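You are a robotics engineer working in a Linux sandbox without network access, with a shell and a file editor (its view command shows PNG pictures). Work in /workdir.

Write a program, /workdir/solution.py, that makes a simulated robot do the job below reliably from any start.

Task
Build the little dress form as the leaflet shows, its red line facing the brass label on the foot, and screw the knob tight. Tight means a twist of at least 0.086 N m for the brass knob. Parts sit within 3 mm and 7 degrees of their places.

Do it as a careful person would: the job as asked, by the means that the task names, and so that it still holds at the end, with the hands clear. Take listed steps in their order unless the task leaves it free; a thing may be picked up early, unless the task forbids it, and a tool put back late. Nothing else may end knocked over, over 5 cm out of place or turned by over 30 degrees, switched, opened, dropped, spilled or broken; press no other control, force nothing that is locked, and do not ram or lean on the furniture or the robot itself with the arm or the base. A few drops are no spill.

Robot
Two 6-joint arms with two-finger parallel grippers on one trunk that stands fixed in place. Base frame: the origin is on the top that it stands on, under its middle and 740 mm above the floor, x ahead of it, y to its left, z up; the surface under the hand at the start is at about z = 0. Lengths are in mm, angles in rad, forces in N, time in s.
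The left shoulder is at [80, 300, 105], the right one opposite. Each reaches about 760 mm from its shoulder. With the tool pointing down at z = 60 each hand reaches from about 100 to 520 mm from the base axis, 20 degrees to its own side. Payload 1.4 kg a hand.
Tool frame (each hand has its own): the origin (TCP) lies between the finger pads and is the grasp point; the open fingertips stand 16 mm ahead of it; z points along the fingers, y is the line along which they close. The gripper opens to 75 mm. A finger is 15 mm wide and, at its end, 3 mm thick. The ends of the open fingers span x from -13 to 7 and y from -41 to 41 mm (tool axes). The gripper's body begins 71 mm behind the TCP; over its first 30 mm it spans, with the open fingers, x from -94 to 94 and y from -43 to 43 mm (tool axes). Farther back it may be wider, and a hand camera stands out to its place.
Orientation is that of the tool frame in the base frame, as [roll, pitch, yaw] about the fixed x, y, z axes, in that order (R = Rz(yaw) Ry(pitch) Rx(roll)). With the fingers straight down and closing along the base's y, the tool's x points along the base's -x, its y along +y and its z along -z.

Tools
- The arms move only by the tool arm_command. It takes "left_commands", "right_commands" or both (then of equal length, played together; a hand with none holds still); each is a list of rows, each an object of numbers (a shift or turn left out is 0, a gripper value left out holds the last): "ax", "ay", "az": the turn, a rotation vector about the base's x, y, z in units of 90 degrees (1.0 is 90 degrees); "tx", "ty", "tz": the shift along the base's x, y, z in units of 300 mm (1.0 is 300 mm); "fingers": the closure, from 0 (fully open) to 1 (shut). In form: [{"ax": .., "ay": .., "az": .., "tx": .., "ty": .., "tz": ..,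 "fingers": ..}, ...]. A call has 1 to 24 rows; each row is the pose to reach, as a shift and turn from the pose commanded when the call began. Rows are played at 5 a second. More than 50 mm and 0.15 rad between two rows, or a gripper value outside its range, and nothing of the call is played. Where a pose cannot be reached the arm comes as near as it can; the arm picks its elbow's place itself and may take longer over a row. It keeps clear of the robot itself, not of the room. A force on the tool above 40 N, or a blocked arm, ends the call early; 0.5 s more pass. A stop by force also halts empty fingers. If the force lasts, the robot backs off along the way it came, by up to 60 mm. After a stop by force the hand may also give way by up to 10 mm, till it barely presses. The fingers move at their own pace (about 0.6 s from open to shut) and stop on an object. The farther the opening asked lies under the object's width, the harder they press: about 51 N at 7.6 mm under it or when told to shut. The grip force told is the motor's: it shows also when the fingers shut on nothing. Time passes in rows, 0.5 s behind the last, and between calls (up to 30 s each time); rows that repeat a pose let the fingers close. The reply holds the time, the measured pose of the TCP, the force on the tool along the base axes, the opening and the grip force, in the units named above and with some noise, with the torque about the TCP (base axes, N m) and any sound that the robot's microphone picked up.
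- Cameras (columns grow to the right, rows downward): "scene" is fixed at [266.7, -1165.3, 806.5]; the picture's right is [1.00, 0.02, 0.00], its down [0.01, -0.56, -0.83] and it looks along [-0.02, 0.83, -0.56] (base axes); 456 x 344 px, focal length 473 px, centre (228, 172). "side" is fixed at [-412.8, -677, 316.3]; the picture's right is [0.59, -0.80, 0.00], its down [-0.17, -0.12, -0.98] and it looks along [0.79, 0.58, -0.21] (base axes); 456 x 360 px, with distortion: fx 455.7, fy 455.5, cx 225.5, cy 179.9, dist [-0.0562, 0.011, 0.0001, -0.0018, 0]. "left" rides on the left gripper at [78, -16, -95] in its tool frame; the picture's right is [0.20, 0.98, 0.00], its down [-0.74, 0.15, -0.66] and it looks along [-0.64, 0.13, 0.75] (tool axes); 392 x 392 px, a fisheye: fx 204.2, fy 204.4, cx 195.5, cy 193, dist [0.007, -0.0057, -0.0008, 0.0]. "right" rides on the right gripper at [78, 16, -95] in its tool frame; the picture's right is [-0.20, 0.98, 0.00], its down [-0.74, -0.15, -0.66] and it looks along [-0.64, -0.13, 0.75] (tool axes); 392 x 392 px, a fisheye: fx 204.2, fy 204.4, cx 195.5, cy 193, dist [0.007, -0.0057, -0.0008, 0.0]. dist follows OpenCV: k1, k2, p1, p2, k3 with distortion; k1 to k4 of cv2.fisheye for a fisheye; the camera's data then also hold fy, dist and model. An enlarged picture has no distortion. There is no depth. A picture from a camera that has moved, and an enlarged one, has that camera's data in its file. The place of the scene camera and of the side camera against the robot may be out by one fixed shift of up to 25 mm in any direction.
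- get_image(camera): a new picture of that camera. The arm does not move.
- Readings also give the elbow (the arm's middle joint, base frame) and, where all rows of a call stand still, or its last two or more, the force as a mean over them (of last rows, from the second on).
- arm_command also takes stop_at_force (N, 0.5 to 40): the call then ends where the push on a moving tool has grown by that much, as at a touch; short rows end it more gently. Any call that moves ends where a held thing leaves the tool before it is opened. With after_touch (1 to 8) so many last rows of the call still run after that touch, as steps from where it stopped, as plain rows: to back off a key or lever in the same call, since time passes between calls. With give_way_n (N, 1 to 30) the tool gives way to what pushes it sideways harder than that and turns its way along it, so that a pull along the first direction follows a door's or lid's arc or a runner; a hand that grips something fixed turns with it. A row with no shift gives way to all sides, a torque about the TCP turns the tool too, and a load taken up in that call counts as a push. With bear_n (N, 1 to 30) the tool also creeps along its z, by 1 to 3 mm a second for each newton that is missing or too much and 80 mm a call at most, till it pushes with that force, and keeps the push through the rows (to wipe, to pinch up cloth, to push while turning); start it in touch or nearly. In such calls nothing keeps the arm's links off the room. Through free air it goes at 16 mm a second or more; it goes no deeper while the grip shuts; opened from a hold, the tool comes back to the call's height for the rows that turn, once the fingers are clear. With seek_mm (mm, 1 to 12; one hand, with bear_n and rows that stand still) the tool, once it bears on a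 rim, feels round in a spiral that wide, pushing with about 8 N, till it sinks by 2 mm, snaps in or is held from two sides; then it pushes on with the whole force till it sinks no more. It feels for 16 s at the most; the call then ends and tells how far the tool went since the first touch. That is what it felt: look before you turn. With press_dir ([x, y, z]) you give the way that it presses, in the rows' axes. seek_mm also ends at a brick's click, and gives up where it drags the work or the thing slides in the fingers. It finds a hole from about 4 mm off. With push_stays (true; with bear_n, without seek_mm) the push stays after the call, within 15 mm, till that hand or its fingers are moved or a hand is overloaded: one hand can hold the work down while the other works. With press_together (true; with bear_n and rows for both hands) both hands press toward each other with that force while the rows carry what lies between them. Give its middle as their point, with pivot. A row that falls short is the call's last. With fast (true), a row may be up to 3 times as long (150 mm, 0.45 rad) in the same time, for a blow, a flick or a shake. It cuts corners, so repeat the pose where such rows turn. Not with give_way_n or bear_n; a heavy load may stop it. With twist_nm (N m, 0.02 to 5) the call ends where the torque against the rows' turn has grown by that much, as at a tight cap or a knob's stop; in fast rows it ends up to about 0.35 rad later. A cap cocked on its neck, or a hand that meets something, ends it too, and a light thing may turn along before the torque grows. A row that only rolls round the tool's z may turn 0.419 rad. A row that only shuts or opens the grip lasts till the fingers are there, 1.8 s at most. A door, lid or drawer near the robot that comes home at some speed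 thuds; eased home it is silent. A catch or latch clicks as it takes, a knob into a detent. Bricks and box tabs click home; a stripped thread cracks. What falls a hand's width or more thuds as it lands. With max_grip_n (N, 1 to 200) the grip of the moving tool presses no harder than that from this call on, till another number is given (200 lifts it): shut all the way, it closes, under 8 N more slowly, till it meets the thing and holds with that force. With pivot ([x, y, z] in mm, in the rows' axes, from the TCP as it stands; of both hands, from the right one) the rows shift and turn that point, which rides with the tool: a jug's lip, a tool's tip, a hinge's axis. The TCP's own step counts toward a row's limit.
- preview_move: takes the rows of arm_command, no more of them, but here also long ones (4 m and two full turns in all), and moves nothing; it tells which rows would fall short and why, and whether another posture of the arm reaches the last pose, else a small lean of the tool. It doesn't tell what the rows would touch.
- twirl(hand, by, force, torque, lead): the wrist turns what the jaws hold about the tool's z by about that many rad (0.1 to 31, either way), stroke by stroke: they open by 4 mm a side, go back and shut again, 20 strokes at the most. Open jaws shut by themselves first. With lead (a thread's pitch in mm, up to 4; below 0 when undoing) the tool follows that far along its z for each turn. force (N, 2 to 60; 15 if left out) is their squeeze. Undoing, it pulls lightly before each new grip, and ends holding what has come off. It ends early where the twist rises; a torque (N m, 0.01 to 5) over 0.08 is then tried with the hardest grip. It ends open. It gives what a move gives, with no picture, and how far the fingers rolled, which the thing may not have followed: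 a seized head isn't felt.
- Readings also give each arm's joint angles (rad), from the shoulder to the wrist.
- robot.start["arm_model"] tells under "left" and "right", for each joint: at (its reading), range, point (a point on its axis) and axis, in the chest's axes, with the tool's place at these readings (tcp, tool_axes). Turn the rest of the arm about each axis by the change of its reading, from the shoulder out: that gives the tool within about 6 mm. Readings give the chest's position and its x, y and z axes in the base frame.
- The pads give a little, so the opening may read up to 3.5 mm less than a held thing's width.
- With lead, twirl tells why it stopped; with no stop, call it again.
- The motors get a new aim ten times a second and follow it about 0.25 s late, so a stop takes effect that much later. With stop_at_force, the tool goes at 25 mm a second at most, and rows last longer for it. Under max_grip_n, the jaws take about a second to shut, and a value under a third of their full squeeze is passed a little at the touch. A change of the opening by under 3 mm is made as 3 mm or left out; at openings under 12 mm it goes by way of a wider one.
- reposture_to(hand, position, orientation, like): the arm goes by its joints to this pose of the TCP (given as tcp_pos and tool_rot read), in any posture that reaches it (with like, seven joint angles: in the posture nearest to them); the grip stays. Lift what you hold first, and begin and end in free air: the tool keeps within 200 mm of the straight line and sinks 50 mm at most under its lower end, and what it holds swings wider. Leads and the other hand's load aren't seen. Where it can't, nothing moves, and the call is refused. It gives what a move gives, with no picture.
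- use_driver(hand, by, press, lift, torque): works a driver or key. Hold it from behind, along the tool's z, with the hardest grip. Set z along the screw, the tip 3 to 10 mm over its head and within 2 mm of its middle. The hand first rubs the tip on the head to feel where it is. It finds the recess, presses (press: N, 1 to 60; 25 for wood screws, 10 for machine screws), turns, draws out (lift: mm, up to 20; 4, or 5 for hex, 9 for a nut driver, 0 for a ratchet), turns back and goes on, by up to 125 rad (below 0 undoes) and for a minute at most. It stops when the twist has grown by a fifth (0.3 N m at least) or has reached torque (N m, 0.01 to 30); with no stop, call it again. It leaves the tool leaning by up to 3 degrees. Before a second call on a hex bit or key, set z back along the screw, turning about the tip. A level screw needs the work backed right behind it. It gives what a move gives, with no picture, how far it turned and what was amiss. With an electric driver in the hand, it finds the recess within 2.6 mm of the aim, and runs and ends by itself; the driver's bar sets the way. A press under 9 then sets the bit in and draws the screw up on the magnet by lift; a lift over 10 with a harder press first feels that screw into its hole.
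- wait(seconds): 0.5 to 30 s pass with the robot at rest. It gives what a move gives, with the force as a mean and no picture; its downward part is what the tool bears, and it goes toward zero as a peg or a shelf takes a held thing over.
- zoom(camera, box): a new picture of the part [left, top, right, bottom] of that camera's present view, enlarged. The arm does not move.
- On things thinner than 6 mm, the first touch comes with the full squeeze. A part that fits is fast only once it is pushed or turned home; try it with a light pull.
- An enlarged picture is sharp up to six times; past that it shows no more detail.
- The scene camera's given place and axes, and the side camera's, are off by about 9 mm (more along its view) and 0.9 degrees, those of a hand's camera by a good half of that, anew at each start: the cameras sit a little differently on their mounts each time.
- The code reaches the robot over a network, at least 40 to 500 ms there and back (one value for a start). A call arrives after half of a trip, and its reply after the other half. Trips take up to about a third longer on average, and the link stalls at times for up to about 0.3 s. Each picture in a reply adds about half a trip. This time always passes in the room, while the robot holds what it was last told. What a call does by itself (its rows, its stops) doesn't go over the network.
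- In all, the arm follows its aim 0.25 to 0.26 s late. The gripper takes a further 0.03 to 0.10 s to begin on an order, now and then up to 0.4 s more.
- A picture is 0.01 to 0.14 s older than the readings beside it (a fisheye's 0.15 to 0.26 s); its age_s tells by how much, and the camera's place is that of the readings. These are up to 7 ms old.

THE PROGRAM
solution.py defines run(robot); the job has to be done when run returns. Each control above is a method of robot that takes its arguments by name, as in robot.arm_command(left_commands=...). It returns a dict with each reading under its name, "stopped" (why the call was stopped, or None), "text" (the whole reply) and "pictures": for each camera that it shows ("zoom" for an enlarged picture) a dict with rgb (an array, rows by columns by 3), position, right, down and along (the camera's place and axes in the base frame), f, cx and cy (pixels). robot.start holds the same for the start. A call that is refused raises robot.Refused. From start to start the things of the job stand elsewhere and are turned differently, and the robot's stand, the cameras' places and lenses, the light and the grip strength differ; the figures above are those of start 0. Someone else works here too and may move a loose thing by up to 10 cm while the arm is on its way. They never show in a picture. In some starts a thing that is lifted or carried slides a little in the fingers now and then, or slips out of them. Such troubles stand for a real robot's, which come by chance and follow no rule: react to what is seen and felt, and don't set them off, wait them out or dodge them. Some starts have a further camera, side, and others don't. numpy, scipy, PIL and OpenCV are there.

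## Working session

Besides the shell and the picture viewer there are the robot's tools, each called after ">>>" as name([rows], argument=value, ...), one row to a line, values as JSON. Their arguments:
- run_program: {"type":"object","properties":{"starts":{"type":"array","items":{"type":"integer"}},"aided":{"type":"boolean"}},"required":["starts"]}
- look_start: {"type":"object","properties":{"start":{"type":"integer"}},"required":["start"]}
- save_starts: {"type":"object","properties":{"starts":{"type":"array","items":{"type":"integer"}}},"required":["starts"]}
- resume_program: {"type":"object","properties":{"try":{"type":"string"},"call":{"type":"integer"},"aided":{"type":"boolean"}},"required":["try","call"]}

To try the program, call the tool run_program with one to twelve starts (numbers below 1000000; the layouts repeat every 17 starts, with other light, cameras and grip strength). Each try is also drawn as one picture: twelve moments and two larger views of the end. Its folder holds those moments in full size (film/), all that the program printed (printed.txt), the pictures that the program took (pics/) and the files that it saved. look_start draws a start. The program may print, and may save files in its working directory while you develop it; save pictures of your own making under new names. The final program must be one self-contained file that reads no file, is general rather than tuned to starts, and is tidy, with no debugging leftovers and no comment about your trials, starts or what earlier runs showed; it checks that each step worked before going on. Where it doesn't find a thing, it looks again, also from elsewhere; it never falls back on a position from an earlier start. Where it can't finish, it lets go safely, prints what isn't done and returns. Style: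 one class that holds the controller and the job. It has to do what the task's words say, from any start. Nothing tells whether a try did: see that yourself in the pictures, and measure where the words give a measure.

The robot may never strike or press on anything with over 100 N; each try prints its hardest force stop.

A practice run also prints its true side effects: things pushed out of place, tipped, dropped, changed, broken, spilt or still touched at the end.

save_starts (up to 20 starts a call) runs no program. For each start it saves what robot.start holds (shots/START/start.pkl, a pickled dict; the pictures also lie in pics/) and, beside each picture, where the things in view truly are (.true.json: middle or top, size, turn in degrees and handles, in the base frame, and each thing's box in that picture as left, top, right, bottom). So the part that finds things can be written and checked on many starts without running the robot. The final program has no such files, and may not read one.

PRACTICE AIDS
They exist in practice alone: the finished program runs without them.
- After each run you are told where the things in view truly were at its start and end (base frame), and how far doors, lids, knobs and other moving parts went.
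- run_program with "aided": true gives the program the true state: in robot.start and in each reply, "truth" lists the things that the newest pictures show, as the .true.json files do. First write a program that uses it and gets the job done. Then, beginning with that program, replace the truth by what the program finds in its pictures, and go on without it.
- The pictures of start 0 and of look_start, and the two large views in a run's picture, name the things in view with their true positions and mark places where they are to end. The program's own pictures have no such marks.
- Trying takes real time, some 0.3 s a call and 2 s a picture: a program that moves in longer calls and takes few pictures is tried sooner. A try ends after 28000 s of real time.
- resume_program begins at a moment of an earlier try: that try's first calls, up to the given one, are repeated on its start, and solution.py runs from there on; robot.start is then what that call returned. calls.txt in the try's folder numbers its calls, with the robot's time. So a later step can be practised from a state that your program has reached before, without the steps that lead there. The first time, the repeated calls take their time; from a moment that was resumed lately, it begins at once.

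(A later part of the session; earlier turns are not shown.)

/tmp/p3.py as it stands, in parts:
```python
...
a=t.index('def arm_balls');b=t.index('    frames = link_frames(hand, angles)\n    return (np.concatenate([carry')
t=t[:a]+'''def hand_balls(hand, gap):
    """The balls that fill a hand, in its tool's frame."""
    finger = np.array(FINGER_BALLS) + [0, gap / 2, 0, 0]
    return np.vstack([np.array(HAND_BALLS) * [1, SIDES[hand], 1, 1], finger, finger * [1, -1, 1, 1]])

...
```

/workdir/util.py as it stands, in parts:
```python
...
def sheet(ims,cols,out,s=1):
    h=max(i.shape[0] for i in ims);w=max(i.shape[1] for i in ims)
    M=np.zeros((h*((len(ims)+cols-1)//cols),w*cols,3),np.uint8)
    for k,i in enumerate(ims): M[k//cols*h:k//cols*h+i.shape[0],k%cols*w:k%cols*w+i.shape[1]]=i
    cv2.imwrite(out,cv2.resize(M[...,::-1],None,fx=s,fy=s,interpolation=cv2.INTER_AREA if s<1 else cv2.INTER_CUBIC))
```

View /workdir/v/a.png

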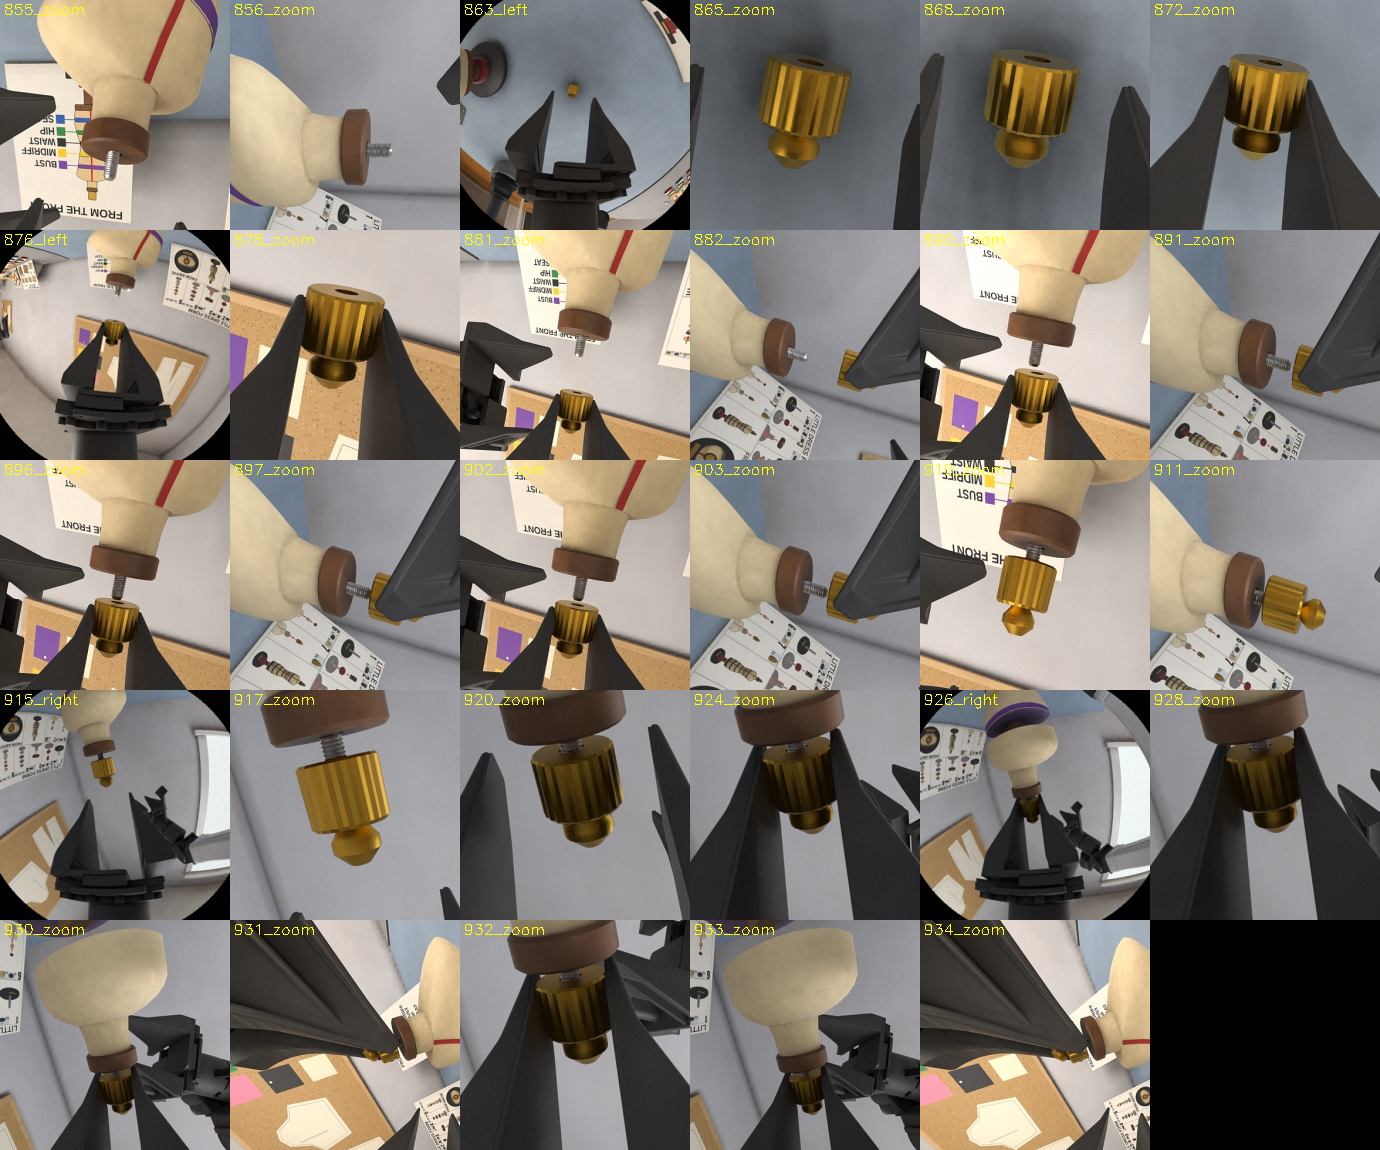

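```bash
cd /workdir && python - <<'E'
import cv2
from util import sheet
ims=[cv2.imread('runs/078_start1023/pics/%s.png'%n)[...,::-1] for n in ['902_zoom','903_zoom','910_zoom','911_zoom','917_zoom','930_zoom']]
print([i.shape for i in ims])
ims=[cv2.resize(i,(460,460)) for i in ims]
sheet(ims,3,'v/a.png')
E
cat src/d_core.py
```

```text
[(392, 392, 3), (392, 392, 3), (392, 392, 3), (392, 392, 3), (392, 392, 3), (392, 392, 3)]


# ---------------------------------------------------------------- the controller and the job

class Unfinished(Exception):
    """The job cannot go on; the message tells why."""


def require(condition, trouble):
    if not condition:
        raise Unfinished(trouble)


class DressForm:
    """Holds the robot's controller and does the job with it."""

    def __init__(self, robot):
        self.robot = robot
        self.reading = robot.start
        self.shunned = False  # whether the robot fell short of the last rows, to keep clear of itself
        self.shapes = part_shapes()
        self.finger, self.palm = hand_shapes()
        self.random = np.random.default_rng(0)
        self.poses = {}  # in the base frame, or in the tool's frame while held
        self.holder = {}  # the hand that holds a part
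        self.rested = {}  # where each part lay before it was last picked up
        self.hints = {}  # where to seek a lost part first
        self.upset = set()  # the parts that may have fallen over
        self.unread = set()  # the sections whose front is not certain yet
        self.built = ['foot']  # the stack, from the bottom up
        self.cards = [(440, -900, 900)]  # (x of the front edge, lowest y, highest y) of what stands at the far side
        self.wall = 600  # y of the wall on the left
        self.slots = {name: slice(54 + 6 * i, 60 + 6 * i) for i, name in enumerate(ORDER)}
        self.cov = np.zeros((54 + 6 * len(ORDER),) * 2)
        self.arms = {}
        for i, hand in enumerate(SIDES):
            angles = self.read_angles(hand) - JOINT_PLAY
            self.arms[hand] = Record(errors=ARM_MEAN.copy(), slot=slice(27 * i, 27 * i + 27), angles=angles,
                                     goal=angles, aim=angles, heading=np.ones(6), table=None,
                                     lag=np.outer([-1, 1], JOINT_LAG + JOINT_PLAY))
            self.cov[self.arms[hand].slot, self.arms[hand].slot] = np.diag(ARM_SPREAD ** 2)
            # The readings are zeroed in the home posture: there the fingertips are where they are read.
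            tool, jacobian = self.tool(hand)
            miss = (tool_at(hand, angles) - tool)[:3, 3] @ tool[:3, :3]
            self.update(jacobian[:3], np.eye(3), miss)

    # ------------------------------------------------------------ the belief

    def tool(self, hand, camera=False):
        """Where a tool (or its camera) truly is, and how that depends on the filter's state."""
        arm = self.arms[hand]
        nudges = ARM_SPREAD * 1e-3
        errors = arm.errors + np.vstack([0 * nudges, np.diag(nudges)])
        frames = true_tool(hand, arm.angles, errors)
        if camera:
            frames = frames @ true_mount(hand, errors)
        jacobian = np.zeros((6, len(self.cov)))
        jacobian[:, arm.slot] = step_of(inverse(frames[0]) @ frames[1:]).T / nudges
        return frames[0], jacobian

    def part(self, name):
        """Where a part is in the base frame, and how that depends on the filter's state."""
        own = np.eye(len(self.cov))[self.slots[name]]
        if name not in self.holder:
            return self.poses[name], own
        tool, jacobian = self.tool(self.holder[name])
        return tool @ self.poses[name], own + adjoint(inverse(self.poses[name])) @ jacobian

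    def update(self, jacobian, information, pull):
        """A Kalman step for a measurement in information form."""
        cross = self.cov @ jacobian.T
        gain = cross @ inverse(np.eye(len(pull)) + information @ jacobian @ cross)
        change = gain @ pull
        self.cov -= gain @ information @ cross.T
        self.cov = (self.cov + self.cov.T) / 2
        for arm in self.arms.values():
            arm.errors += change[arm.slot]
        for name in self.poses:
            self.poses[name] = self.poses[name] @ pose(change[self.slots[name]])

    def believe(self, name, frame, spread, jacobian=None):
        """Sets a part's pose anew; with a jacobian it shares the errors of what it was derived from."""
        slot = self.slots[name]
        jacobian = np.zeros((6, len(self.cov))) if jacobian is None else jacobian
        rows = jacobian @ self.cov
        self.cov[slot], self.cov[:, slot] = rows, rows.T
        self.cov[slot, slot] = rows @ jacobian.T + np.diag(np.square(spread))
        self.poses[name] = frame

    def doubt(self, name, spread):
        """Allows for a shift of a part, which takes along those that are built on it."""
        root = np.zeros((len(self.cov), 6))
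        for moved in self.built[self.built.index(name):] if name in self.built else [name]:
            root[self.slots[moved]] = adjoint(inverse(self.poses[moved]) @ self.poses[name]) * spread
        self.cov += root @ root.T

    def angles_to(self, hand, tool):
        """The readings at which the tool truly has these poses."""
        errors = self.arms[hand].errors
        angles = angles_for(hand, inverse(stand_of(hand, errors)) @ tool @ inverse(pose(errors[WOBBLE])))
        return angles - bent_by(errors, angles - bent_by(errors, angles))

    # ------------------------------------------------------------ moving

    def read_angles(self, hand):
        """An arm's six joint angles, refined by the finer reading of its tool's pose."""
        tool = at(*self.reading[hand + '_tcp_pos'])
        tool[:3, :3] = Rotation.from_euler('xyz', self.reading[hand + '_tool_rot']).as_matrix()
        joints = np.array(self.reading[hand + '_joint angles'])[[0, 1, 3, 4, 5, 6]]
        return joints + np.nan_to_num(angles_for(hand, tool) - joints).clip(-0.005, 0.005) / 2

    def gap(self, hand):
        return self.reading[hand + '_finger_gap']

    def take_reading(self, reply):
        """Takes in a reply; the farther an arm has moved, the less is known of its passing errors."""
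        self.reading = reply
        for hand, arm in self.arms.items():
            angles = self.read_angles(hand) - JOINT_PLAY * arm.heading
            moved = np.abs(angles - arm.angles).max()
            arm.angles = angles
            if moved > 0:
                keep = 0.8 * np.exp(-moved / 0.3)
                index = np.arange(len(self.cov))[arm.slot][WOBBLE]
                arm.errors[WOBBLE] *= keep
                self.cov[index] *= keep
                self.cov[:, index] *= keep
                self.cov[index, index] += (1 - keep ** 2) * ARM_SPREAD[WOBBLE] ** 2

    def send(self, hand, aims, fingers=None, **options):
        """Plays joint aims as rows, one each; returns whether they all were reached."""
        arm = self.arms[hand]
        for first in range(0, len(aims), 21):
            start, frames = tool_at(hand, arm.aim), tool_at(hand, np.array(aims[first:first + 21]))
            steps = np.c_[(frames - start)[:, :3, 3] / 300, step_of(frames @ inverse(start))[:, 3:] / (90 * DEG)]
            rows = [dict(zip(('tx', 'ty', 'tz', 'ax', 'ay', 'az'), step.tolist())) for step in steps]
            if fingers is not None:
                for row in rows:
                    row['fingers'] = float(fingers)
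            self.take_reading(self.robot.arm_command(**{hand + '_commands': rows}, **options))
            arm.aim = aims[first + len(rows) - 1]
            self.shunned = any(words in self.reading['text'] for words in ('out of reach', 'leant on'))
            if self.shunned or self.reading['stopped']:
                for either in SIDES:
                    self.regain(either)
                return False
        return True

    def regain(self, hand):
        """Makes the arm's command known again, as it is lost when a call ends early."""
        arm = self.arms[hand]
        arm.aim = arm.goal = arm.angles.clip(JOINT_LOW + 0.01, JOINT_HIGH - 0.01)
        tool = tool_at(hand, arm.aim)
        try:
            self.take_reading(self.robot.reposture_to(
                hand=hand, position=tool[:3, 3].tolist(), like=np.insert(arm.aim, 2, 0).tolist(),
                orientation=Rotation.from_matrix(tool[:3, :3]).as_euler('xyz').tolist()))
        except self.robot.Refused:
            pass

    def follow(self, hand, path, pace=40.0, rest=1, learn=0.6, **options):
        """Moves through joint angles at `pace` mm a row, aiming ahead of each joint by its friction."""
        arm = self.arms[hand]
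        begin, aims = arm.goal, [arm.aim]
        for goal in self.between(hand, [arm.goal, *path], pace)[1:]:
            arm.heading = np.where((arm.goal - goal) * arm.heading > 0.0015, -arm.heading, arm.heading)
            arm.goal = np.where((goal - arm.goal) * arm.heading > 0, goal, arm.goal)
            aim = arm.goal + np.where(arm.heading > 0, arm.lag[1], arm.lag[0])
            aims.append(aim.clip(JOINT_LOW + 0.005, JOINT_HIGH - 0.005))
        aims = self.between(hand, aims, 47)[1:]
        if not self.send(hand, aims + aims[-1:] * rest, **options):
            return False
        if learn:
            miss = (arm.goal - arm.angles).clip(-0.012, 0.012)
            shared = min(0.6, np.abs(arm.goal - begin).max() / 0.4)
            arm.lag += learn * miss * np.where(np.outer([-1, 1], arm.heading) > 0, 1, shared)
            middle, width = arm.lag.mean(0), np.ptp(arm.lag, axis=0).clip(JOINT_LAG, 4 * JOINT_LAG)
            arm.lag = middle.clip(-0.03, 0.03) + np.outer([-0.5, 0.5], width)
            arm.goal = arm.goal - miss
        return True

    @staticmethod
    def between(hand, path, pace):
        """The path with enough joint angles put in for steps of at most `pace` mm."""
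        dense = [path[0]]
        for a, b in zip(path, path[1:]):
            frames = tool_at(hand, np.linspace(a, b, 9))
            steps = step_of(inverse(frames[:-1]) @ frames[1:])
            length = 8 * np.linalg.norm(steps.reshape(-1, 2, 3) * [[1], [330]], axis=2).max()
            dense += list(np.linspace(a, b, int(length / pace) + 2)[1:])
        return dense

    def line_to(self, hand, tool):
        """Joint angles along the straight way from where the tool is meant to be to that pose."""
        start = true_tool(hand, self.arms[hand].goal, self.arms[hand].errors)
        step = step_of(inverse(start) @ tool)
        count = int(max(np.linalg.norm(step[:3]) / 15, np.linalg.norm(step[3:]) / 0.08)) + 1
        return self.angles_to(hand, start @ pose(np.linspace(0 * step, step, count + 1)[1:]))

    def press(self, hand, direction, rows, force):
        """Lets the tool creep on, about 3 mm a row, till it pushes with that force; returns how far it went."""
        arm, start = self.arms[hand], self.tool(hand)[0]
        ends = tool_at(hand, self.angles_to(hand, at(*np.outer(direction, [0, 10])) @ start))[:, :3, 3]
        way = unit(ends[1] - ends[0])
        whole = self.send(hand, [arm.aim] * rows, bear_n=force, press_dir=way.tolist())
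        went = (self.tool(hand)[0] - start)[:3, 3] @ direction
        if whole:
            arm.aim, arm.goal = angles_for(hand, at(*went * way) @ tool_at(hand, arm.aim)), arm.angles
        return went

    def set_jaws(self, hand, gap, force=200):
        """Opens or closes the jaws to a gap, with a limit to their force."""
        rows = 3 if force > 100 else 7 if force > 8 else 14
        return self.send(hand, [self.arms[hand].aim] * rows, np.clip(1 - gap / OPEN_GAP, 0, 1), max_grip_n=force)

    # ------------------------------------------------------------ looking

    def picture(self, hand, points=None):
        """A picture from a hand's camera: all of its view, or enlarged around points in the base frame."""
        arm = self.arms[hand]
        if points is None:
            data = self.robot.get_image(camera=hand)['pictures'][hand]
        else:
            pixels = project(arm.lens, carry(inverse(self.tool(hand, True)[0]), points))
            low, high = pixels.min(0).clip(0, arm.lens.size), pixels.max(0).clip(0, arm.lens.size)
            half = np.clip((high - low).max() / 2 + 5, 33, 130)
            middle = ((low + high) / 2).clip(half, arm.lens.size - half)
            data = self.robot.zoom(camera=hand, box=[*(middle - half).tolist(), *(middle + half).tolist()])
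            data = data['pictures']['zoom']
        return as_picture(data, arm.table)

    def blockers(self, hand, skip=None):
        """The solids that may hide things from a camera, each with its pose in the camera's frame."""
        back = inverse(self.tool(hand, True)[0])
        found = [(self.finger, back @ self.tool(h)[0] @ at(y=side * self.gap(h) / 2) @ np.diag([1, side, 1, 1]), 1.2)
                 for h in SIDES for side in (1, -1)] + [(self.palm, back @ self.tool(h)[0], 1.2) for h in SIDES]
        skipped = [id(solid) for solid in self.shapes.get(skip, ())]
        for name in self.poses:
            frame = back @ self.part(name)[0]
            found += [(solid, frame, 0.3) for solid in self.shapes[name] if id(solid) not in skipped]
        return [(solid, inverse(frame), grow) for solid, frame, grow in found]

    @staticmethod
    def unblocked(points, blockers):
        """Which points in a camera's frame none of the solids hides."""
        free = points[:, 2] > 15
        for solid, back, grow in blockers:
            free &= ~hides(solid, back[:3, 3], carry(back, points), grow)
        return free

    def edges(self, name, frame, picture, blockers, count):
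        """About `count` samples of a part's visible edges, for its pose in the camera's frame."""
        eye, solids = inverse(frame)[:3, 3], self.shapes[name]
        spacing = 9 * max(solid.radius for solid in solids) / np.linalg.norm(eye) / count
        for _ in range(2):
            found = []
            for solid in solids:
                samples = edge_samples(solid, eye, max(spacing, 1.5 / picture.focal[0]))
                free = np.ones(len(samples['point']), bool)
                for other in solids:
                    if other is not solid:
                        free &= ~hides(other, eye, samples['point'])
                found.append({key: value[free] for key, value in samples.items()})
            found = {key: np.concatenate([f[key] for f in found]) for key in found[0]}
            seen = carry(frame, found['point'])
            free = shows(picture, project(picture, seen), 5)
            free[free] = self.unblocked(seen[free], blockers)
            if not 2 < free.sum() < count / 2:
                break
            spacing *= max(0.2, free.sum() / count)
        if free.sum() < 12:
            return None
        edges = Record(**{key: value[free] for key, value in found.items()}, share=free.mean())
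        edges.pixel = project(picture, seen[free])
        slopes = np.stack([project(picture, seen[free] + 0.01 * axis) - edges.pixel for axis in frame[:3, :3].T], -1)
        normal = unit((slopes @ edges.along[..., None])[..., 0])[:, ::-1] * [1, -1]
        gradient = (normal[:, None] @ slopes)[:, 0] * 100
        sign = np.where((gradient * edges.outward).sum(1) < 0, -1, 1)[:, None]
        edges.normal = normal * sign
        edges.jacobian = np.c_[gradient, np.cross(edges.point, gradient)] * sign
        return edges

    def search(self, name, frame, cov, picture, blockers, tries=600):
        """The likeliest change of a part's pose by its colours alone, with its score from 0 to 1."""
        edges = self.edges(name, frame, picture, blockers, 70)
        if edges is None:
            return np.zeros(6), 0.0
        size = np.ptp(edges.pixel, axis=0).max()
        values, vectors = np.linalg.eigh(cov)
        root = vectors * np.sqrt(values.clip(0))
        mean, scatter = np.zeros(6), 1.3 * np.eye(6)
        for width in (0.09, 0.05, 0.03):
            draws = mean + self.random.normal(size=(tries, 6)) @ scatter
            draws[0] = mean
            pixels = project(picture, carry(frame @ pose(draws @ root.T), edges.point)).swapaxes(0, 1)
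            step = max(1.3, width * size) * edges.normal[:, None]
            inside, outside = sample(picture.colour, pixels - step), sample(picture.colour, pixels + step)
            beyond = np.where((edges.outer < 0)[:, None], 1 - likeness(outside, edges.inner),
                              likeness(outside, edges.outer))
            scores = (likeness(inside, edges.inner) * (0.3 + 0.7 * beyond)).mean(0)
            best = np.argsort(0.002 * (draws ** 2).sum(1) - scores)[:max(8, tries // 30)]
            mean = draws[best[0]]
            scatter = np.linalg.cholesky(np.cov(draws[best].T) * 0.7 + 1e-6 * np.eye(6)).T
        return root @ mean, scores[best[0]]

    def match(self, name, frame, cov, picture, blockers, change):
        """Fits a part's edges to a picture, starting from a change of its pose."""
        scale = 1.0 if picture.lens is None else 0.6
        for reach, blur in ((9, 3.5), (5, 1.8), (4, 1.1)):
            edges = self.edges(name, frame @ pose(change), picture, blockers, 260)
            if edges is None:
                return None
            offsets, scores = find_edges(picture, edges, max(3, int(reach * scale)))
            blur, start, rows = max(0.8, blur * scale), change, np.arange(len(offsets))
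            for _ in range(4):
                moved = edges.jacobian @ (change - start)
                weights = scores * np.exp(-0.5 * ((offsets - moved[:, None]) / blur) ** 2)
                best = weights.argmax(1)
                trust = weights[rows, best] / (weights.sum(1) + 0.08)
                weighted = edges.jacobian.T * trust / (2 * blur ** 2)
                information = weighted @ edges.jacobian
                pull = weighted @ (offsets[rows, best] + edges.jacobian @ start)
                change = cov @ np.linalg.solve(np.eye(6) + information @ cov, pull)
        sight = unit(edges.point.mean(0) - inverse(frame)[:3, 3])
        size = np.linalg.norm(edges.pixel.std(0) / picture.focal)
        return Record(change=change, information=information, pull=pull, edges=edges, trust=trust,
                      quality=(trust > 0.4).mean(), share=edges.share, depth=np.r_[sight, 0, 0, 0] * SIZE_SPREAD / size)

    def in_view(self, name, hand):
        """A part's pose in a camera's frame, and how that depends on the filter's state."""
        (camera, of_camera), (part, of_part) = self.tool(hand, True), self.part(name)
        frame = inverse(camera) @ part
        return frame, of_part - adjoint(inverse(frame)) @ of_camera

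    def leeway(self, name):
        """How far a part may have been shifted unnoticed."""
        if name in self.holder:
            return 4 * IN_JAWS
        return ON_STACK if name in self.built[1:] else on_table(self.poses[name], 4, 0.08)

    def measure(self, name, hand, picture, least=0.55, fine=False, shape=None):
        """Measures a part in a picture: True if it is there, False if not, and None if it is hidden.

        A fine measurement does not reckon with an unnoticed shift, and `shape` may name a piece of the part.
        """
        frame, jacobian = self.in_view(name, hand)
        shape = shape or name
        cov, blockers = jacobian @ self.cov @ jacobian.T, self.blockers(hand, shape)
        edges = self.edges(shape, frame, picture, blockers, 70)
        if edges is None:
            return None
        unsure = np.sqrt(np.median(((edges.jacobian @ cov) * edges.jacobian).sum(1)))
        if shape == name and edges.share < (0.2 if unsure > 3 else 0.05):
            return None

        def best_fit(cov, searches):
            starts = [np.zeros(6)] + [self.search(shape, frame, cov, picture, blockers)[0] for _ in range(searches)]
            fits = [self.match(shape, frame, cov, picture, blockers, start) for start in starts]
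            return max(filter(None, fits), key=lambda fit: fit.quality, default=Record(quality=0))

        fit = best_fit(cov, int(unsure > 1.2))
        if fit.quality < 0.85 and edges.share > 0.15 and not fine:
            shifted = best_fit(cov + np.diag(self.leeway(name) ** 2), 2)
            if shifted.quality > max(fit.quality + 0.13, least + 0.15):
                self.doubt(name, self.leeway(name))
                fit = shifted
        if fit.quality < least:
            return False if edges.share > 0.25 else None
        self.absorb(fit, jacobian)
        return True

    def absorb(self, fit, jacobian):
        """Takes a fit into the filter, allowing for the errors of the shape models."""
        soften = inverse(np.eye(6) + fit.information @ (np.diag(SHAPE_SPREAD ** 2) + np.outer(fit.depth, fit.depth)))
        self.update(jacobian, soften @ fit.information, soften @ fit.pull)

    def look_at(self, hand, names, points=None, fine=False):
        """Measures parts in one enlarged picture, which shows these points or else the whole parts."""
        if points is None:
            points = np.vstack([self.corners(name) for name in names])
        picture = self.picture(hand, points)
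        return [self.measure(name, hand, picture, fine=fine) for name in names]

    def corners(self, name, margin=4):
        """The corners of a box around a part, in the base frame."""
        points = np.vstack([solid.points for solid in self.shapes[name]])
        box = np.meshgrid(*zip(points.min(0) - margin, points.max(0) + margin))
        return carry(self.part(name)[0], np.stack(box, -1).reshape(-1, 3))
```

View /workdir/v/a.png

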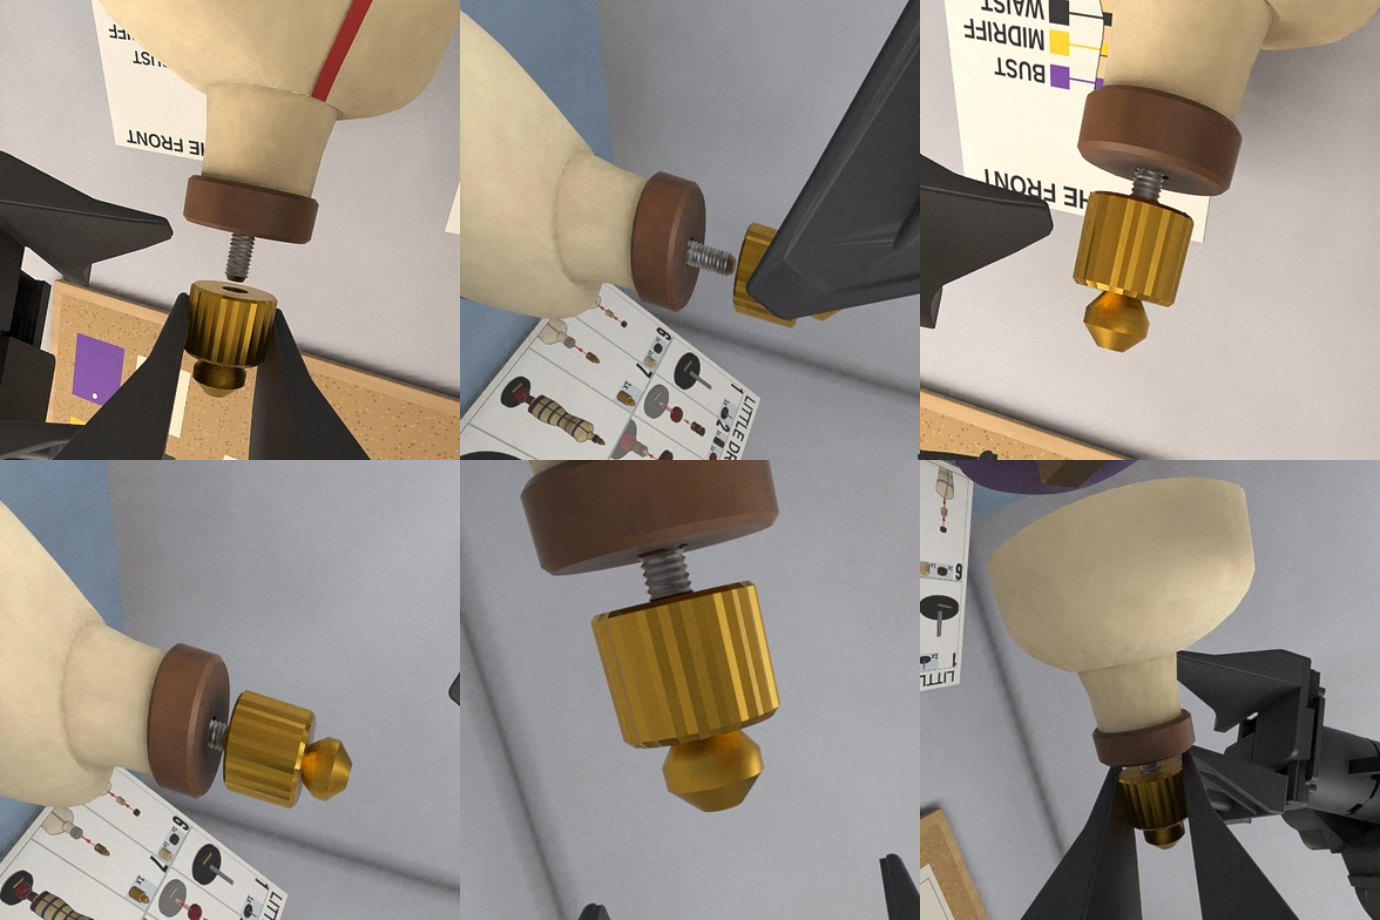

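```bash
cd /workdir && sed -n 58,200p src/a_head.py; cat dev/trace.py dev/full.py; cat sm lg
```

```text
                   3, 3.5, 6, [0.006] * 3, [0.55] * 3, [0.002] * 3]

# ---------------------------------------------------------------- the parts

# Colours as (brightness, red - blue, green - others) in log units against the table's colour:
# the mean, then the lower triangle of the root of the covariance.
PAINTS = {
    'table': (0.15, 0.01, 0.00, 0.204, 0.002, 0.052, 0.000, 0.000, 0.025),
    'cream': (-0.02, 0.45, 0.05, 0.310, 0.010, 0.071, 0.003, 0.005, 0.027),
    'wood': (-0.14, 0.70, 0.05, 0.333, -0.004, 0.085, 0.007, 0.015, 0.034),
    'brown': (-0.64, 0.55, -0.04, 0.350, 0.034, 0.163, 0.005, 0.005, 0.028),
    'yellow': (0.01, 1.12, 0.31, 0.269, -0.142, 0.254, -0.068, 0.105, 0.036),
    'green': (-0.32, 0.10, 0.38, 0.269, 0.043, 0.079, -0.085, -0.067, 0.072),
    'blue': (-0.34, -0.46, -0.11, 0.255, 0.114, 0.164, 0.001, 0.004, 0.027),
    'purple': (-0.27, -0.02, -0.38, 0.265, 0.046, 0.076, 0.065, 0.061, 0.072),
    'red': (-0.75, 1.07, -0.38, 0.313, -0.051, 0.202, 0.036, -0.097, 0.066),
    'black': (-0.69, 0.22, -0.01, 0.441, 0.025, 0.074, 0.005, 0.004, 0.028),
    'brass': (-0.55, 1.09, 0.26, 0.301, -0.060, 0.304, -0.029, 0.083, 0.051),
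    'steel': (-0.32, 0.17, 0.00, 0.532, 0.000, 0.111, 0.001, 0.001, 0.027),
    'label': (-0.06, 1.18, 0.28, 0.202, -0.032, 0.119, -0.009, 0.037, 0.031),
    'hole': (-1.43, 0.84, -0.09, 0.548, -0.085, 0.187, 0.026, 0.007, 0.174),
    'felt': (-0.43, 0.59, -0.25, 0.418, -0.029, 0.194, 0.039, -0.104, 0.043),
    'iron': (-0.66, 0.14, -0.01, 0.273, 0.033, 0.101, 0.000, 0.000, 0.026),
}
PAINT = {name: number for number, name in enumerate(PAINTS)}
PAINT_MEAN = np.array([p[:3] for p in PAINTS.values()], np.float32)
PAINT_WHITEN = np.linalg.inv([[[p[3], 0, 0], [p[4], p[5], 0], p[6:]] for p in PAINTS.values()]).astype(np.float32)
OPPONENT = np.array([[1 / 3, 1 / 3, 1 / 3], [1, 0, -1], [-0.5, 1, -0.5]], np.float32)

# Outlines at several heights: (z, half length, half depth, y of the middle), or (z, radius).
SECTIONS = {
    'seat': [(0, 40.1, 27.1, 1), (10, 41.95, 28.65, 1.5), (20.1, 42.75, 29.2, 1.9), (26, 42.85, 29.3, 1.95)],
    'hip': [(0, 42.7, 29.15, 2), (11, 41.5, 28.6, 1.75), (22.1, 38.85, 27.2, 1.25), (28, 37.3, 26.3, 1)],
    'waist': [(0, 37.15, 26.1, 1), (10, 33.7, 24.25, 0.55), (20.1, 30.5, 22.2, 0.2), (26, 29.7, 21.7, 0)],
    'midriff': [(0, 29.4, 21.45, 0), (10, 30.2, 22.25, -0.4), (20.1, 32.1, 24.05, -0.7), (26, 33, 25.1, -1)],
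    'bust': [(0, 33.15, 25.05, -1), (12, 35.6, 28.25, -2.45), (24.1, 38, 29.1, -2.8), (30, 38.75, 27.85, -2)],
}
SHOULDER = [(0, 38.6, 27.6, -2), (9, 41.4, 25.35, -0.25), (17, 43.2, 22.35, 0.9), (23, 39, 19.7, 0.8),
            (28, 28.7, 17.2, 0.5), (31, 17.1, 15.8, 0)]
# The parts in the leaflet's order.
ORDER = ['foot', 'ring', 'sleeve', 'plate', 'seat', 'hip', 'waist', 'midriff', 'bust', 'shoulder', 'neck', 'disc',
         'knob']
HEIGHT = dict(zip(ORDER, [20, 18, 36, 13, 26, 28, 26, 26, 30, 31, 18, 10, 28]))
ROUND = ('ring', 'sleeve', 'neck', 'disc', 'knob')
KEYED = ORDER[3:10]
# Whose post, tenon or stud takes each part, and how high the tip of that is.
PEG = {**dict.fromkeys(ORDER[1:4], 'foot'), **dict(zip(KEYED[1:], KEYED)), **dict.fromkeys(ORDER[10:], 'shoulder')}
PEG_TIP = {'foot': 83, 'shoulder': 70.5, **{name: HEIGHT[name] + 9.05 for name in KEYED[:-1]}}
# How a part is gripped by its sides: the height and the y of the pads' middle, and the width there.
GRIP = {'ring': (12.5, 0, 54), 'sleeve': (25, 0, 32), 'plate': (11.5, 0, 54), 'seat': (15, 1.9, 58.6),
        'hip': (13, 1.9, 58), 'waist': (12.5, 0.9, 51.5), 'midriff': (16, -1, 50), 'bust': (16, -2.7, 58.2),
        'shoulder': (12, -1.5, 54), 'neck': (12, 0, 29), 'disc': (11, 0, 31), 'knob': (10.5, 0, 21.6)}
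# By how many degrees a part may have tipped over in a fall; the ring, sleeve and disc are alike at both ends.
TIPS = {'foot': [], 'ring': [90], 'sleeve': [90], 'shoulder': [110], 'neck': [95, 180], 'disc': [90], 'knob': [90],
        **{name: [90, 157, 180] for name in KEYED[:-1]}}
# What marks a part from above: its paint, at which height, the radius within it and the radius beyond it.
MARKS = {'foot': ('iron', 18, 48, 70), 'ring': ('felt', 14, 22, 35), 'sleeve': ('brown', 22, 13, 30),
         'plate': ('brown', 12, 26, 47), 'seat': ('blue', 26, 27, 55), 'hip': ('green', 28, 25, 55),
         'waist': ('black', 26, 21, 50), 'midriff': ('yellow', 26, 24, 46), 'bust': ('purple', 30, 27, 54),
         'shoulder': ('cream', 18, 23, 52), 'neck': ('cream', 11, 12, 23), 'disc': ('brown', 7, 13, 22),
         'knob': ('brass', 11, 8, 21)}

# Spreads of a part's shift along and turn about its own axes.
SHAPE_SPREAD = np.array([0.04, 0.04, 0.04, 0.002, 0.002, 0.002])  # what the models' own errors add to a fit
IN_JAWS = np.array([1.2, 1.2, 1.2, 0.03, 0.03, 0.03])  # how far a part may shift as the jaws close on it
ON_POST = np.array([0.25, 0.25, 0.2, 0.003, 0.003, 0.06])  # the play of the plate
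ON_TENON = np.array([0.25, 0.25, 0.1, 0.0003, 0.0003, 0.03])  # the play of a section
ON_STACK = np.array([2, 2, 0.3, 0.012, 0.012, 0.05])  # how far a push may shift a part within the stack's play
SIZE_SPREAD = 0.15  # by how much a part may look too large or too small, which misjudges its distance

# ---------------------------------------------------------------- the work

CELL = 3  # the side of a cell in the map of the table
CELLS = np.stack(np.meshgrid(np.arange(-30, 780, CELL), np.arange(-750, 750, CELL), indexing='ij'), -1)
# The left hand's poses for looking over the table: x, y, and the yaw and tilt in degrees.
SURVEY = [(380, 340, 15, 30), (260, 290, 45, 30), (260, 390, 75, 30), (300, 340, 75, 40), (300, 140, 30, 20),
          (140, 40, -45, 30), (340, 40, -90, 40), (260, 290, -60, 30)]
HOVER = 40  # how far above a part the hand stops to look at it
ARRIVAL = np.array([26, 21, 16, 12])  # how far above its peg's tip a carried part stops, if the arm reaches that high
ENTERED = 4.2  # how far a part sinks below its peg's tip only if it is on it; the arm yields by less
ELBOW_ROOM = 98  # how near one thing may lie to another without that getting in the hand's way
LAST_RESORT = 0.005  # the score of a pose that only just works
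FELT_GAP = 48.4  # the felt ring would be squashed by a firm grip
KNOB_GAP = 40  # how far the jaws open between two strokes round the knob
KNOB_GRIP = 13  # how high the jaws hold the mounted knob, well clear of the disc
TIGHT, FIRM = 0.11, 0.145  # N m beyond the joints' friction: a twist that will do, and the one aimed at
OFF_PLACE, OFF_LINE = 3, 7 * DEG  # how far a part may end shifted and turned


import time
LOG=open('log.txt','w',buffering=1)
VIEWS=open('views.pkl','wb')
def log(*a): print(*a,file=LOG)
class Counted:
    def __init__(s,robot): s._r=robot;s.truth={};s.calls=0;s.start=robot.start;s.Refused=robot.Refused
    def __getattr__(s,k):
        def f(**a):
            s.calls+=1;r=getattr(s._r,k)(**a)
            if k in('zoom','get_image'): s.truth.update({short(t['name']):t for t in r.get('truth') or []})
            return r
        return f
SKIP=('send','take_reading','settle','robot','reading','last','fits','tried','shapes','finger','palm','line','views','older','used')
class Traced(DressForm):
    def __init__(s,robot):
        super().__init__(Counted(robot))
        if 'STATE' in globals():
            import base64,zlib
            s.robot.calls,d=pickle.loads(zlib.decompress(base64.b64decode(STATE)));s.__dict__.update(d);s.upset|=set(s.rested)
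    def mark(s):
        import zlib
        open('state%d.pkl'%s.robot.calls,'wb').write(zlib.compress(pickle.dumps((s.robot.calls,{k:v for k,v in s.__dict__.items() if k not in SKIP}))));return '#%d'%s.robot.calls
    depth=0;shots=0;keep=True;fits=[];last=None;line=[]
    def say(s,*a):
        s.flush();log('%6.0f'%s.reading['clock'],' '*s.depth+' '.join(str(x) for x in a))
    def flush(s,keep=0):
        if s.last is not None: s.last.fits,s.last.line=s.fits,s.line;s.older=s.older+[s.last]
        s.last=None;s.fits=[];s.line=[]
        while len(s.older)>keep:
            p=s.older[0];s.older=s.older[1:]
            if s.keep: cv2.imwrite('p%03d.jpg'%p.shot,drawn(p,p.fits)[...,::-1],[1,88])
            log('      ',' '*s.depth+'p%03d'%p.shot,' '.join(p.line))
    older=[]
    def picture(s,hand,points=None):
        s.flush(1);s.shots+=1;s.last=super().picture(hand,points);s.last.shot=s.shots;s.last.call=s.robot.calls;s.line=[hand[0]];return s.last
    def match(s,*a):
        f=super().match(*a);s.tried.append(f);return f
    tried=[];record=True
    def measure(s,name,hand,picture,least=0.55,fine=False,shape=None):
        shape=shape if shape!=name else None;s.tried=[];s.used=None;s.jumped=False
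        if s.record:
            frame,J=s.in_view(name,hand);ids={id(x):(n,i) for n,v in s.shapes.items() for i,x in enumerate(v) if n!='stud'};ids[id(s.finger)]='finger';ids[id(s.palm)]='palm'
            rec=(picture.call,name,shape,hand,name in s.holder,frame,J@s.cov@J.T,[(ids[id(x)],b.astype(np.float32),g) for x,b,g in s.blockers(hand,shape or name)],s.arms[hand].table,s.leeway(name))
        s.inside=True;r=super().measure(name,hand,picture,least,fine,shape);s.inside=False
        f=s.used or max([f for f in s.tried if f],key=lambda f:f.quality,default=None)
        if f and s.record and picture.lens is None: pickle.dump(rec+(f.quality,f.change),VIEWS);VIEWS.flush()
        if f:
            if picture is s.last: s.fits=[g for g in s.fits if getattr(g,'name',0)!=name]+[f]
            else: picture.fits=[g for g in picture.fits if getattr(g,'name',0)!=name]+[f]
            f.name=name;(s.line if picture is s.last else picture.line).append('%s%s %.2f'%({True:'~' if s.jumped else '',False:'!',None:'?'}[r],(shape or name)[:4],f.quality))
        return r
    inside=False
    def doubt(s,name,spread):
        s.jumped=s.inside;super().doubt(name,spread)
    def absorb(s,fit,J):
        s.used=fit;super().absorb(fit,J)
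    def take_reading(s,reply):
        super().take_reading(reply)
        if reply.get('stopped'): s.say('STOPPED',reply['stopped'])
        if 'out of reach' in reply['text']: s.say('OUT OF REACH')
        if 'leant' in reply['text']: s.say('LEANT')
        for l in reply['text'].split('\n'):
            if 'sound' in l.lower() or 'heard' in l.lower(): s.say('SOUND',l[:150])
    def rel(s,name):
        return (step_of(inverse(s.seat(name)[0])@s.part(name)[0]@at(yaw=0 if name not in ROUND+('plate',) else -np.round(yaw_of(inverse(s.seat(name)[0])@s.part(name)[0])/(15*DEG))*15*DEG))*[1,1,1,57.3,57.3,57.3])
    def watch(s,name,hands):
        r=super().watch(name,hands);t=s.robot.truth;e=''
        if name in KEYED[1:] and name in t and PEG[name] in t: e='yawerr %s %.0f'%(name,(s.rel(name)[5]-t[name]['yaw']+t[PEG[name]]['yaw']+90)%180-90)
        s.say('watch',r,s.rel(name),'F',s.reading[hands[0]+'_contact_force'],e);return r
    def seek_on_stack(s,name,hands):
        super().seek_on_stack(name,hands);s.say('seated',name in s.poses and s.seated(name),name in s.poses and s.rel(name))
    def set_jaws(s,hand,gap,force=200):
        r=super().set_jaws(hand,gap,force)
        if force<100: s.say('gap',s.gap(hand),s.reading[hand+'_finger_force'])
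        return r
    def press(s,hand,*a,**k):
        r=super().press(hand,*a,**k);n=[n for n in s.holder if s.holder[n]==hand];s.say('press',a[1:],k or '','%.1f'%r,n and 'foot' in s.poses and s.rel(n[0]),'F',s.reading[hand+'_contact_force']);return r
    def glide(s,hand,tool,pace=15.,**k):
        r=super().glide(hand,tool,pace,**k);n=[n for n in s.holder if s.holder[n]==hand]
        if pace==3 or not r: s.say('glide',r,n and 'foot' in s.poses and s.rel(n[0]),'F',s.reading[hand+'_contact_force'])
        return r
    def plan(s,name):
        m=s.mark();p=super().plan(name)
        s.say('plan',name,m,s.poses[name][:3,3],p and '%s tilt %d w %.0f score %.2f'%(p.hand,180-tilt_of(p.grip)/DEG,p.width,p.score),p and p.way,p and p.way=='table' and p.place[:2,3]);return p
def traced(name,always):
    f=getattr(DressForm,name)
    def g(s,*a,**k):
        if always: s.say(name,*[x for x in a if isinstance(x,str)],s.mark());s.depth+=1
        r=f(s,*a,**k)
        if always: s.depth-=1
        if r is False or (r is None and name in('viewpoint','route')): s.say(name,'FAILED',*[x for x in a if isinstance(x,str)])
        return r
    setattr(Traced,name,g)
for n in 'pick set_down put_on lose survey screw hand_over put_aside examine'.split():
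    if hasattr(DressForm,n): traced(n,True)
for n in 'move settle align lower still_held take_view route confirm'.split():
    if hasattr(DressForm,n): traced(n,False)
def logged(name,fmt):
    f=getattr(DressForm,name)
    def g(s,*a,**k):
        r=f(s,*a,**k);x=fmt(s,r,a,k)
        if x: s.say(name,*x)
        return r
    setattr(Traced,name,g)
logged('knob_gap',lambda s,r,a,k:['%.2f'%r,s.poses['knob'][:3,3],(s.tool(a[0])[0]@at(z=9)-s.poses['knob'])[:3,3]])
def true_offsets(s):
    t=s.robot.truth
    if not all(n in t for n in KEYED+['foot','knob']): return ''
    F=at(*t['foot']['centre'],yaw=t['foot']['yaw']*DEG);o=[]
    for n in KEYED:
        P=np.vstack([x.points for x in s.shapes[n]]);o.append((inverse(F)@at(*t[n]['centre'],yaw=t[n]['yaw']*DEG)@at(y=-(P[:,1].min()+P[:,1].max())/2))[:2,3])
    return 'knob %d true %s max %.1f yaws %s'%((t['knob']['yaw']-t['shoulder']['yaw'])%360,o[-1],np.hypot(*np.array(o).T).max(),[int((t[n]['yaw']-t['foot']['yaw']+(90 if n=='plate' else 180))%(180 if n=='plate' else 360)-(90 if n=='plate' else 180)) for n in KEYED])
logged('inspect',lambda s,r,a,k:['twists',np.round(r[1]/DEG,1),r[0][-1],'max %.1f'%np.hypot(*r[0].T).max(),true_offsets(s)])
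def _swing(s,hand,tools,pace=30,**k):
    r=DressForm.swing(s,hand,tools,pace,**k)
    if k.get('learn')==0.3: s.tq=s.tq+['%d'%(s.reading[hand+'_wrist_torque'][2]*100)+'!'*(not r)];s.ff=s.reading[hand+'_contact_force']
    elif s.tq: s.say('stroke',' '.join(s.tq),'F',s.ff);s.tq=[]
    return r
Traced.swing=_swing;Traced.tq=[]
traced('rock',True);traced('finish',True);traced('grip_knob',False);traced('go_to_knob',False)
def _fit_anew(s,name,spot,hand,picture):
    s.tried=[];t=DressForm.fit_anew(s,name,spot,hand,picture)
    if t.quality>.5: s.fits.append(t.fit)
    s.line.append('<%s %d,%d q%.2f t%d%s>'%(name[:4],*spot,t.quality,tilt_of(t.seed)/DEG,'L'*int(t.slack.any())));return t
Traced.fit_anew=_fit_anew
logged('map_table',lambda s,r,a,k:[s.wall,np.array(s.cards).tolist()])
_move=Traced.move
def _move2(s,hand,goal,pace=40.):
    r=_move(s,hand,goal,pace)
    if r:
        e=s.arms[hand].errors;d=(true_tool(hand,s.arms[hand].angles,e)-true_tool(hand,goal,e))[:3,3]
        if np.linalg.norm(d)>7: s.say('arrive',hand,d)
    return r
Traced.move=_move2

def _front(s,name,hand,picture):
    r=DressForm.front_shown(s,name,hand,picture)
    solid,frame,bl=s.shapes[name][0],s.in_view(name,hand)[0],s.blockers(hand,name)
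    line=np.flatnonzero((solid.paints==PAINT['red'])&(np.roll(solid.paints,1)==PAINT['cream']));o=[]
    for faces in(line,line-20):
        st=s.colours_on(solid,faces,np.arange(-7,8),frame,picture,bl,.55);o+=[np.sort(st[...,2])[:,10]-st[:,3:12,2].min(1),(likeness(st,PAINT['cream'],16)>.5).sum(1)]
    e=inverse(frame)[:3,3];s.say('front',name,r,'sq %.2f d %d'%(unit(e)[1],np.linalg.norm(e)),*o);return r
Traced.front_shown=_front
logged('meeting',lambda s,r,a,k:[r and 'onward %d w %.0f tilt %d at %s'%(r.onward,r.width,180-tilt_of(r.grip)/DEG,tool_at(s.holder[a[0]],r.offer)[:3,3])])

def truths(s):
    return {short(t['name']):t for cam in ('scene',) for t in s.robot.get_image(camera=cam).get('truth',[])}
class Full(Traced):
    def survey(s):
        if not s.poses: super().survey()
    def lose(s,name):
        t=truths(s).get(name);s.say('TRUE',name,'held' if name in s.holder else '',s.part(name)[0][:3,3],t and (t['centre'],t['yaw'],'tilt',t['tilt']));super().lose(name)
def run(robot):
    s=Full(robot);t=time.process_time()
    for step in (s.build,s.withdraw):
        try: step()
        except (Unfinished,robot.Refused) as e: print('NOT DONE',e);s.say('NOT DONE',e)
    s.say('end',s.mark(),'cpu %d'%(time.process_time()-t))
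#!/bin/bash
# summary of a run
for d in $(ls -d runs/$1_start* | sort -V); do echo "== ${d##*start}: $(tail -1 $d/log.txt | cut -c1-50) | $(grep -o '[a-z_]* FAILED\|STOPPED\|OUT OF\|LEANT\|SOUND\|lose [a-z]*\|hand_over\|put_aside\|NOT DONE.*\|rock' $d/log.txt | sed 's/ FAILED/!/' | sort | uniq -c | awk '{n=$1;$1="";printf "%s x%d,",$0,n}')"; grep inspect $d/log.txt | tail -1 | cut -c8-170; done
#!/bin/bash
# lg RUN START [pattern]
grep -v '^ *p[0-9]' $(printf 'runs/%03d_start%s' $1 $2)/log.txt | grep -E "${3:-.}" | cut -c1-${W:-125}
```

```bash
cd /workdir && ./mk dev/tools.py dev/trace.py dev/full.py
```

```text
(no output)
```

>>> run_program(starts=[1023], aided=true)

```text
start 1023: the program ran to its end; ended at 2550 s after 1409 calls; force stops 0; side effects: none; picture: runs/079_start1023/film.png
truly, at the start (base frame, mm): iron foot middle [221.0, 195.0, 42.0], turned -150.0 degrees; felt ring middle [489.0, 79.0, 9.0], turned -88.0 degrees; turned sleeve middle [468.0, 207.0, 18.0], turned 9.0 degrees; oval plate middle [223.0, 24.0, 11.0], turned 8.0 degrees; seat section middle [257.0, 469.0, 18.0], turned 86.0 degrees; hip section middle [421.0, -103.0, 19.0], turned -77.0 degrees; waist section middle [398.0, 93.0, 18.0], turned -102.0 degrees; midriff section middle [161.0, -173.0, 18.0], turned -85.0 degrees; bust section middle [379.0, 211.0, 20.0], turned -117.0 degrees; shoulder section middle [280.0, -279.0, 36.0], turned 5.0 degrees; neck section middle [552.0, 155.0, 9.0], turned 63.0 degrees; neck disc middle [305.0, 336.0, 5.0], turned -30.0 degrees; brass knob middle [308.0, 18.0, 11.0], turned 32.0 degrees; leaflet middle [665.0, 429.0, 133.0], turned -90.0 degrees; figure card middle [652.0, -71.0, 120.0], turned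 -96.0 degrees
truly, at the end (base frame, mm): iron foot middle [221.0, 195.0, 42.0], turned -151.0 degrees; felt ring middle [222.0, 195.0, 29.0], turned -56.0 degrees; turned sleeve middle [222.0, 196.0, 56.0], turned 5.0 degrees; oval plate middle [221.0, 195.0, 85.0], turned 28.0 degrees; seat section middle [222.0, 193.0, 104.0], turned -153.0 degrees; hip section middle [222.0, 193.0, 131.0], turned -155.0 degrees; waist section middle [222.0, 194.0, 158.0], turned -153.0 degrees; midriff section middle [221.0, 196.0, 184.0], turned -151.0 degrees; bust section middle [220.0, 198.0, 212.0], turned -151.0 degrees; shoulder section middle [221.0, 197.0, 258.0], turned -150.0 degrees; neck section middle [221.0, 196.0, 262.0], turned 52.0 degrees; neck disc middle [222.0, 194.0, 276.0], turned -51.0 degrees; brass knob middle [222.0, 195.0, 295.0], turned 116.0 degrees
Seeking the ring again: it may have moved.
Seeking the disc again: it has left the hand.
Seeking the disc again: it may have moved.
Done: knob at 0.16 N m, sections within 0.6 mm and 3.2 degrees.
```

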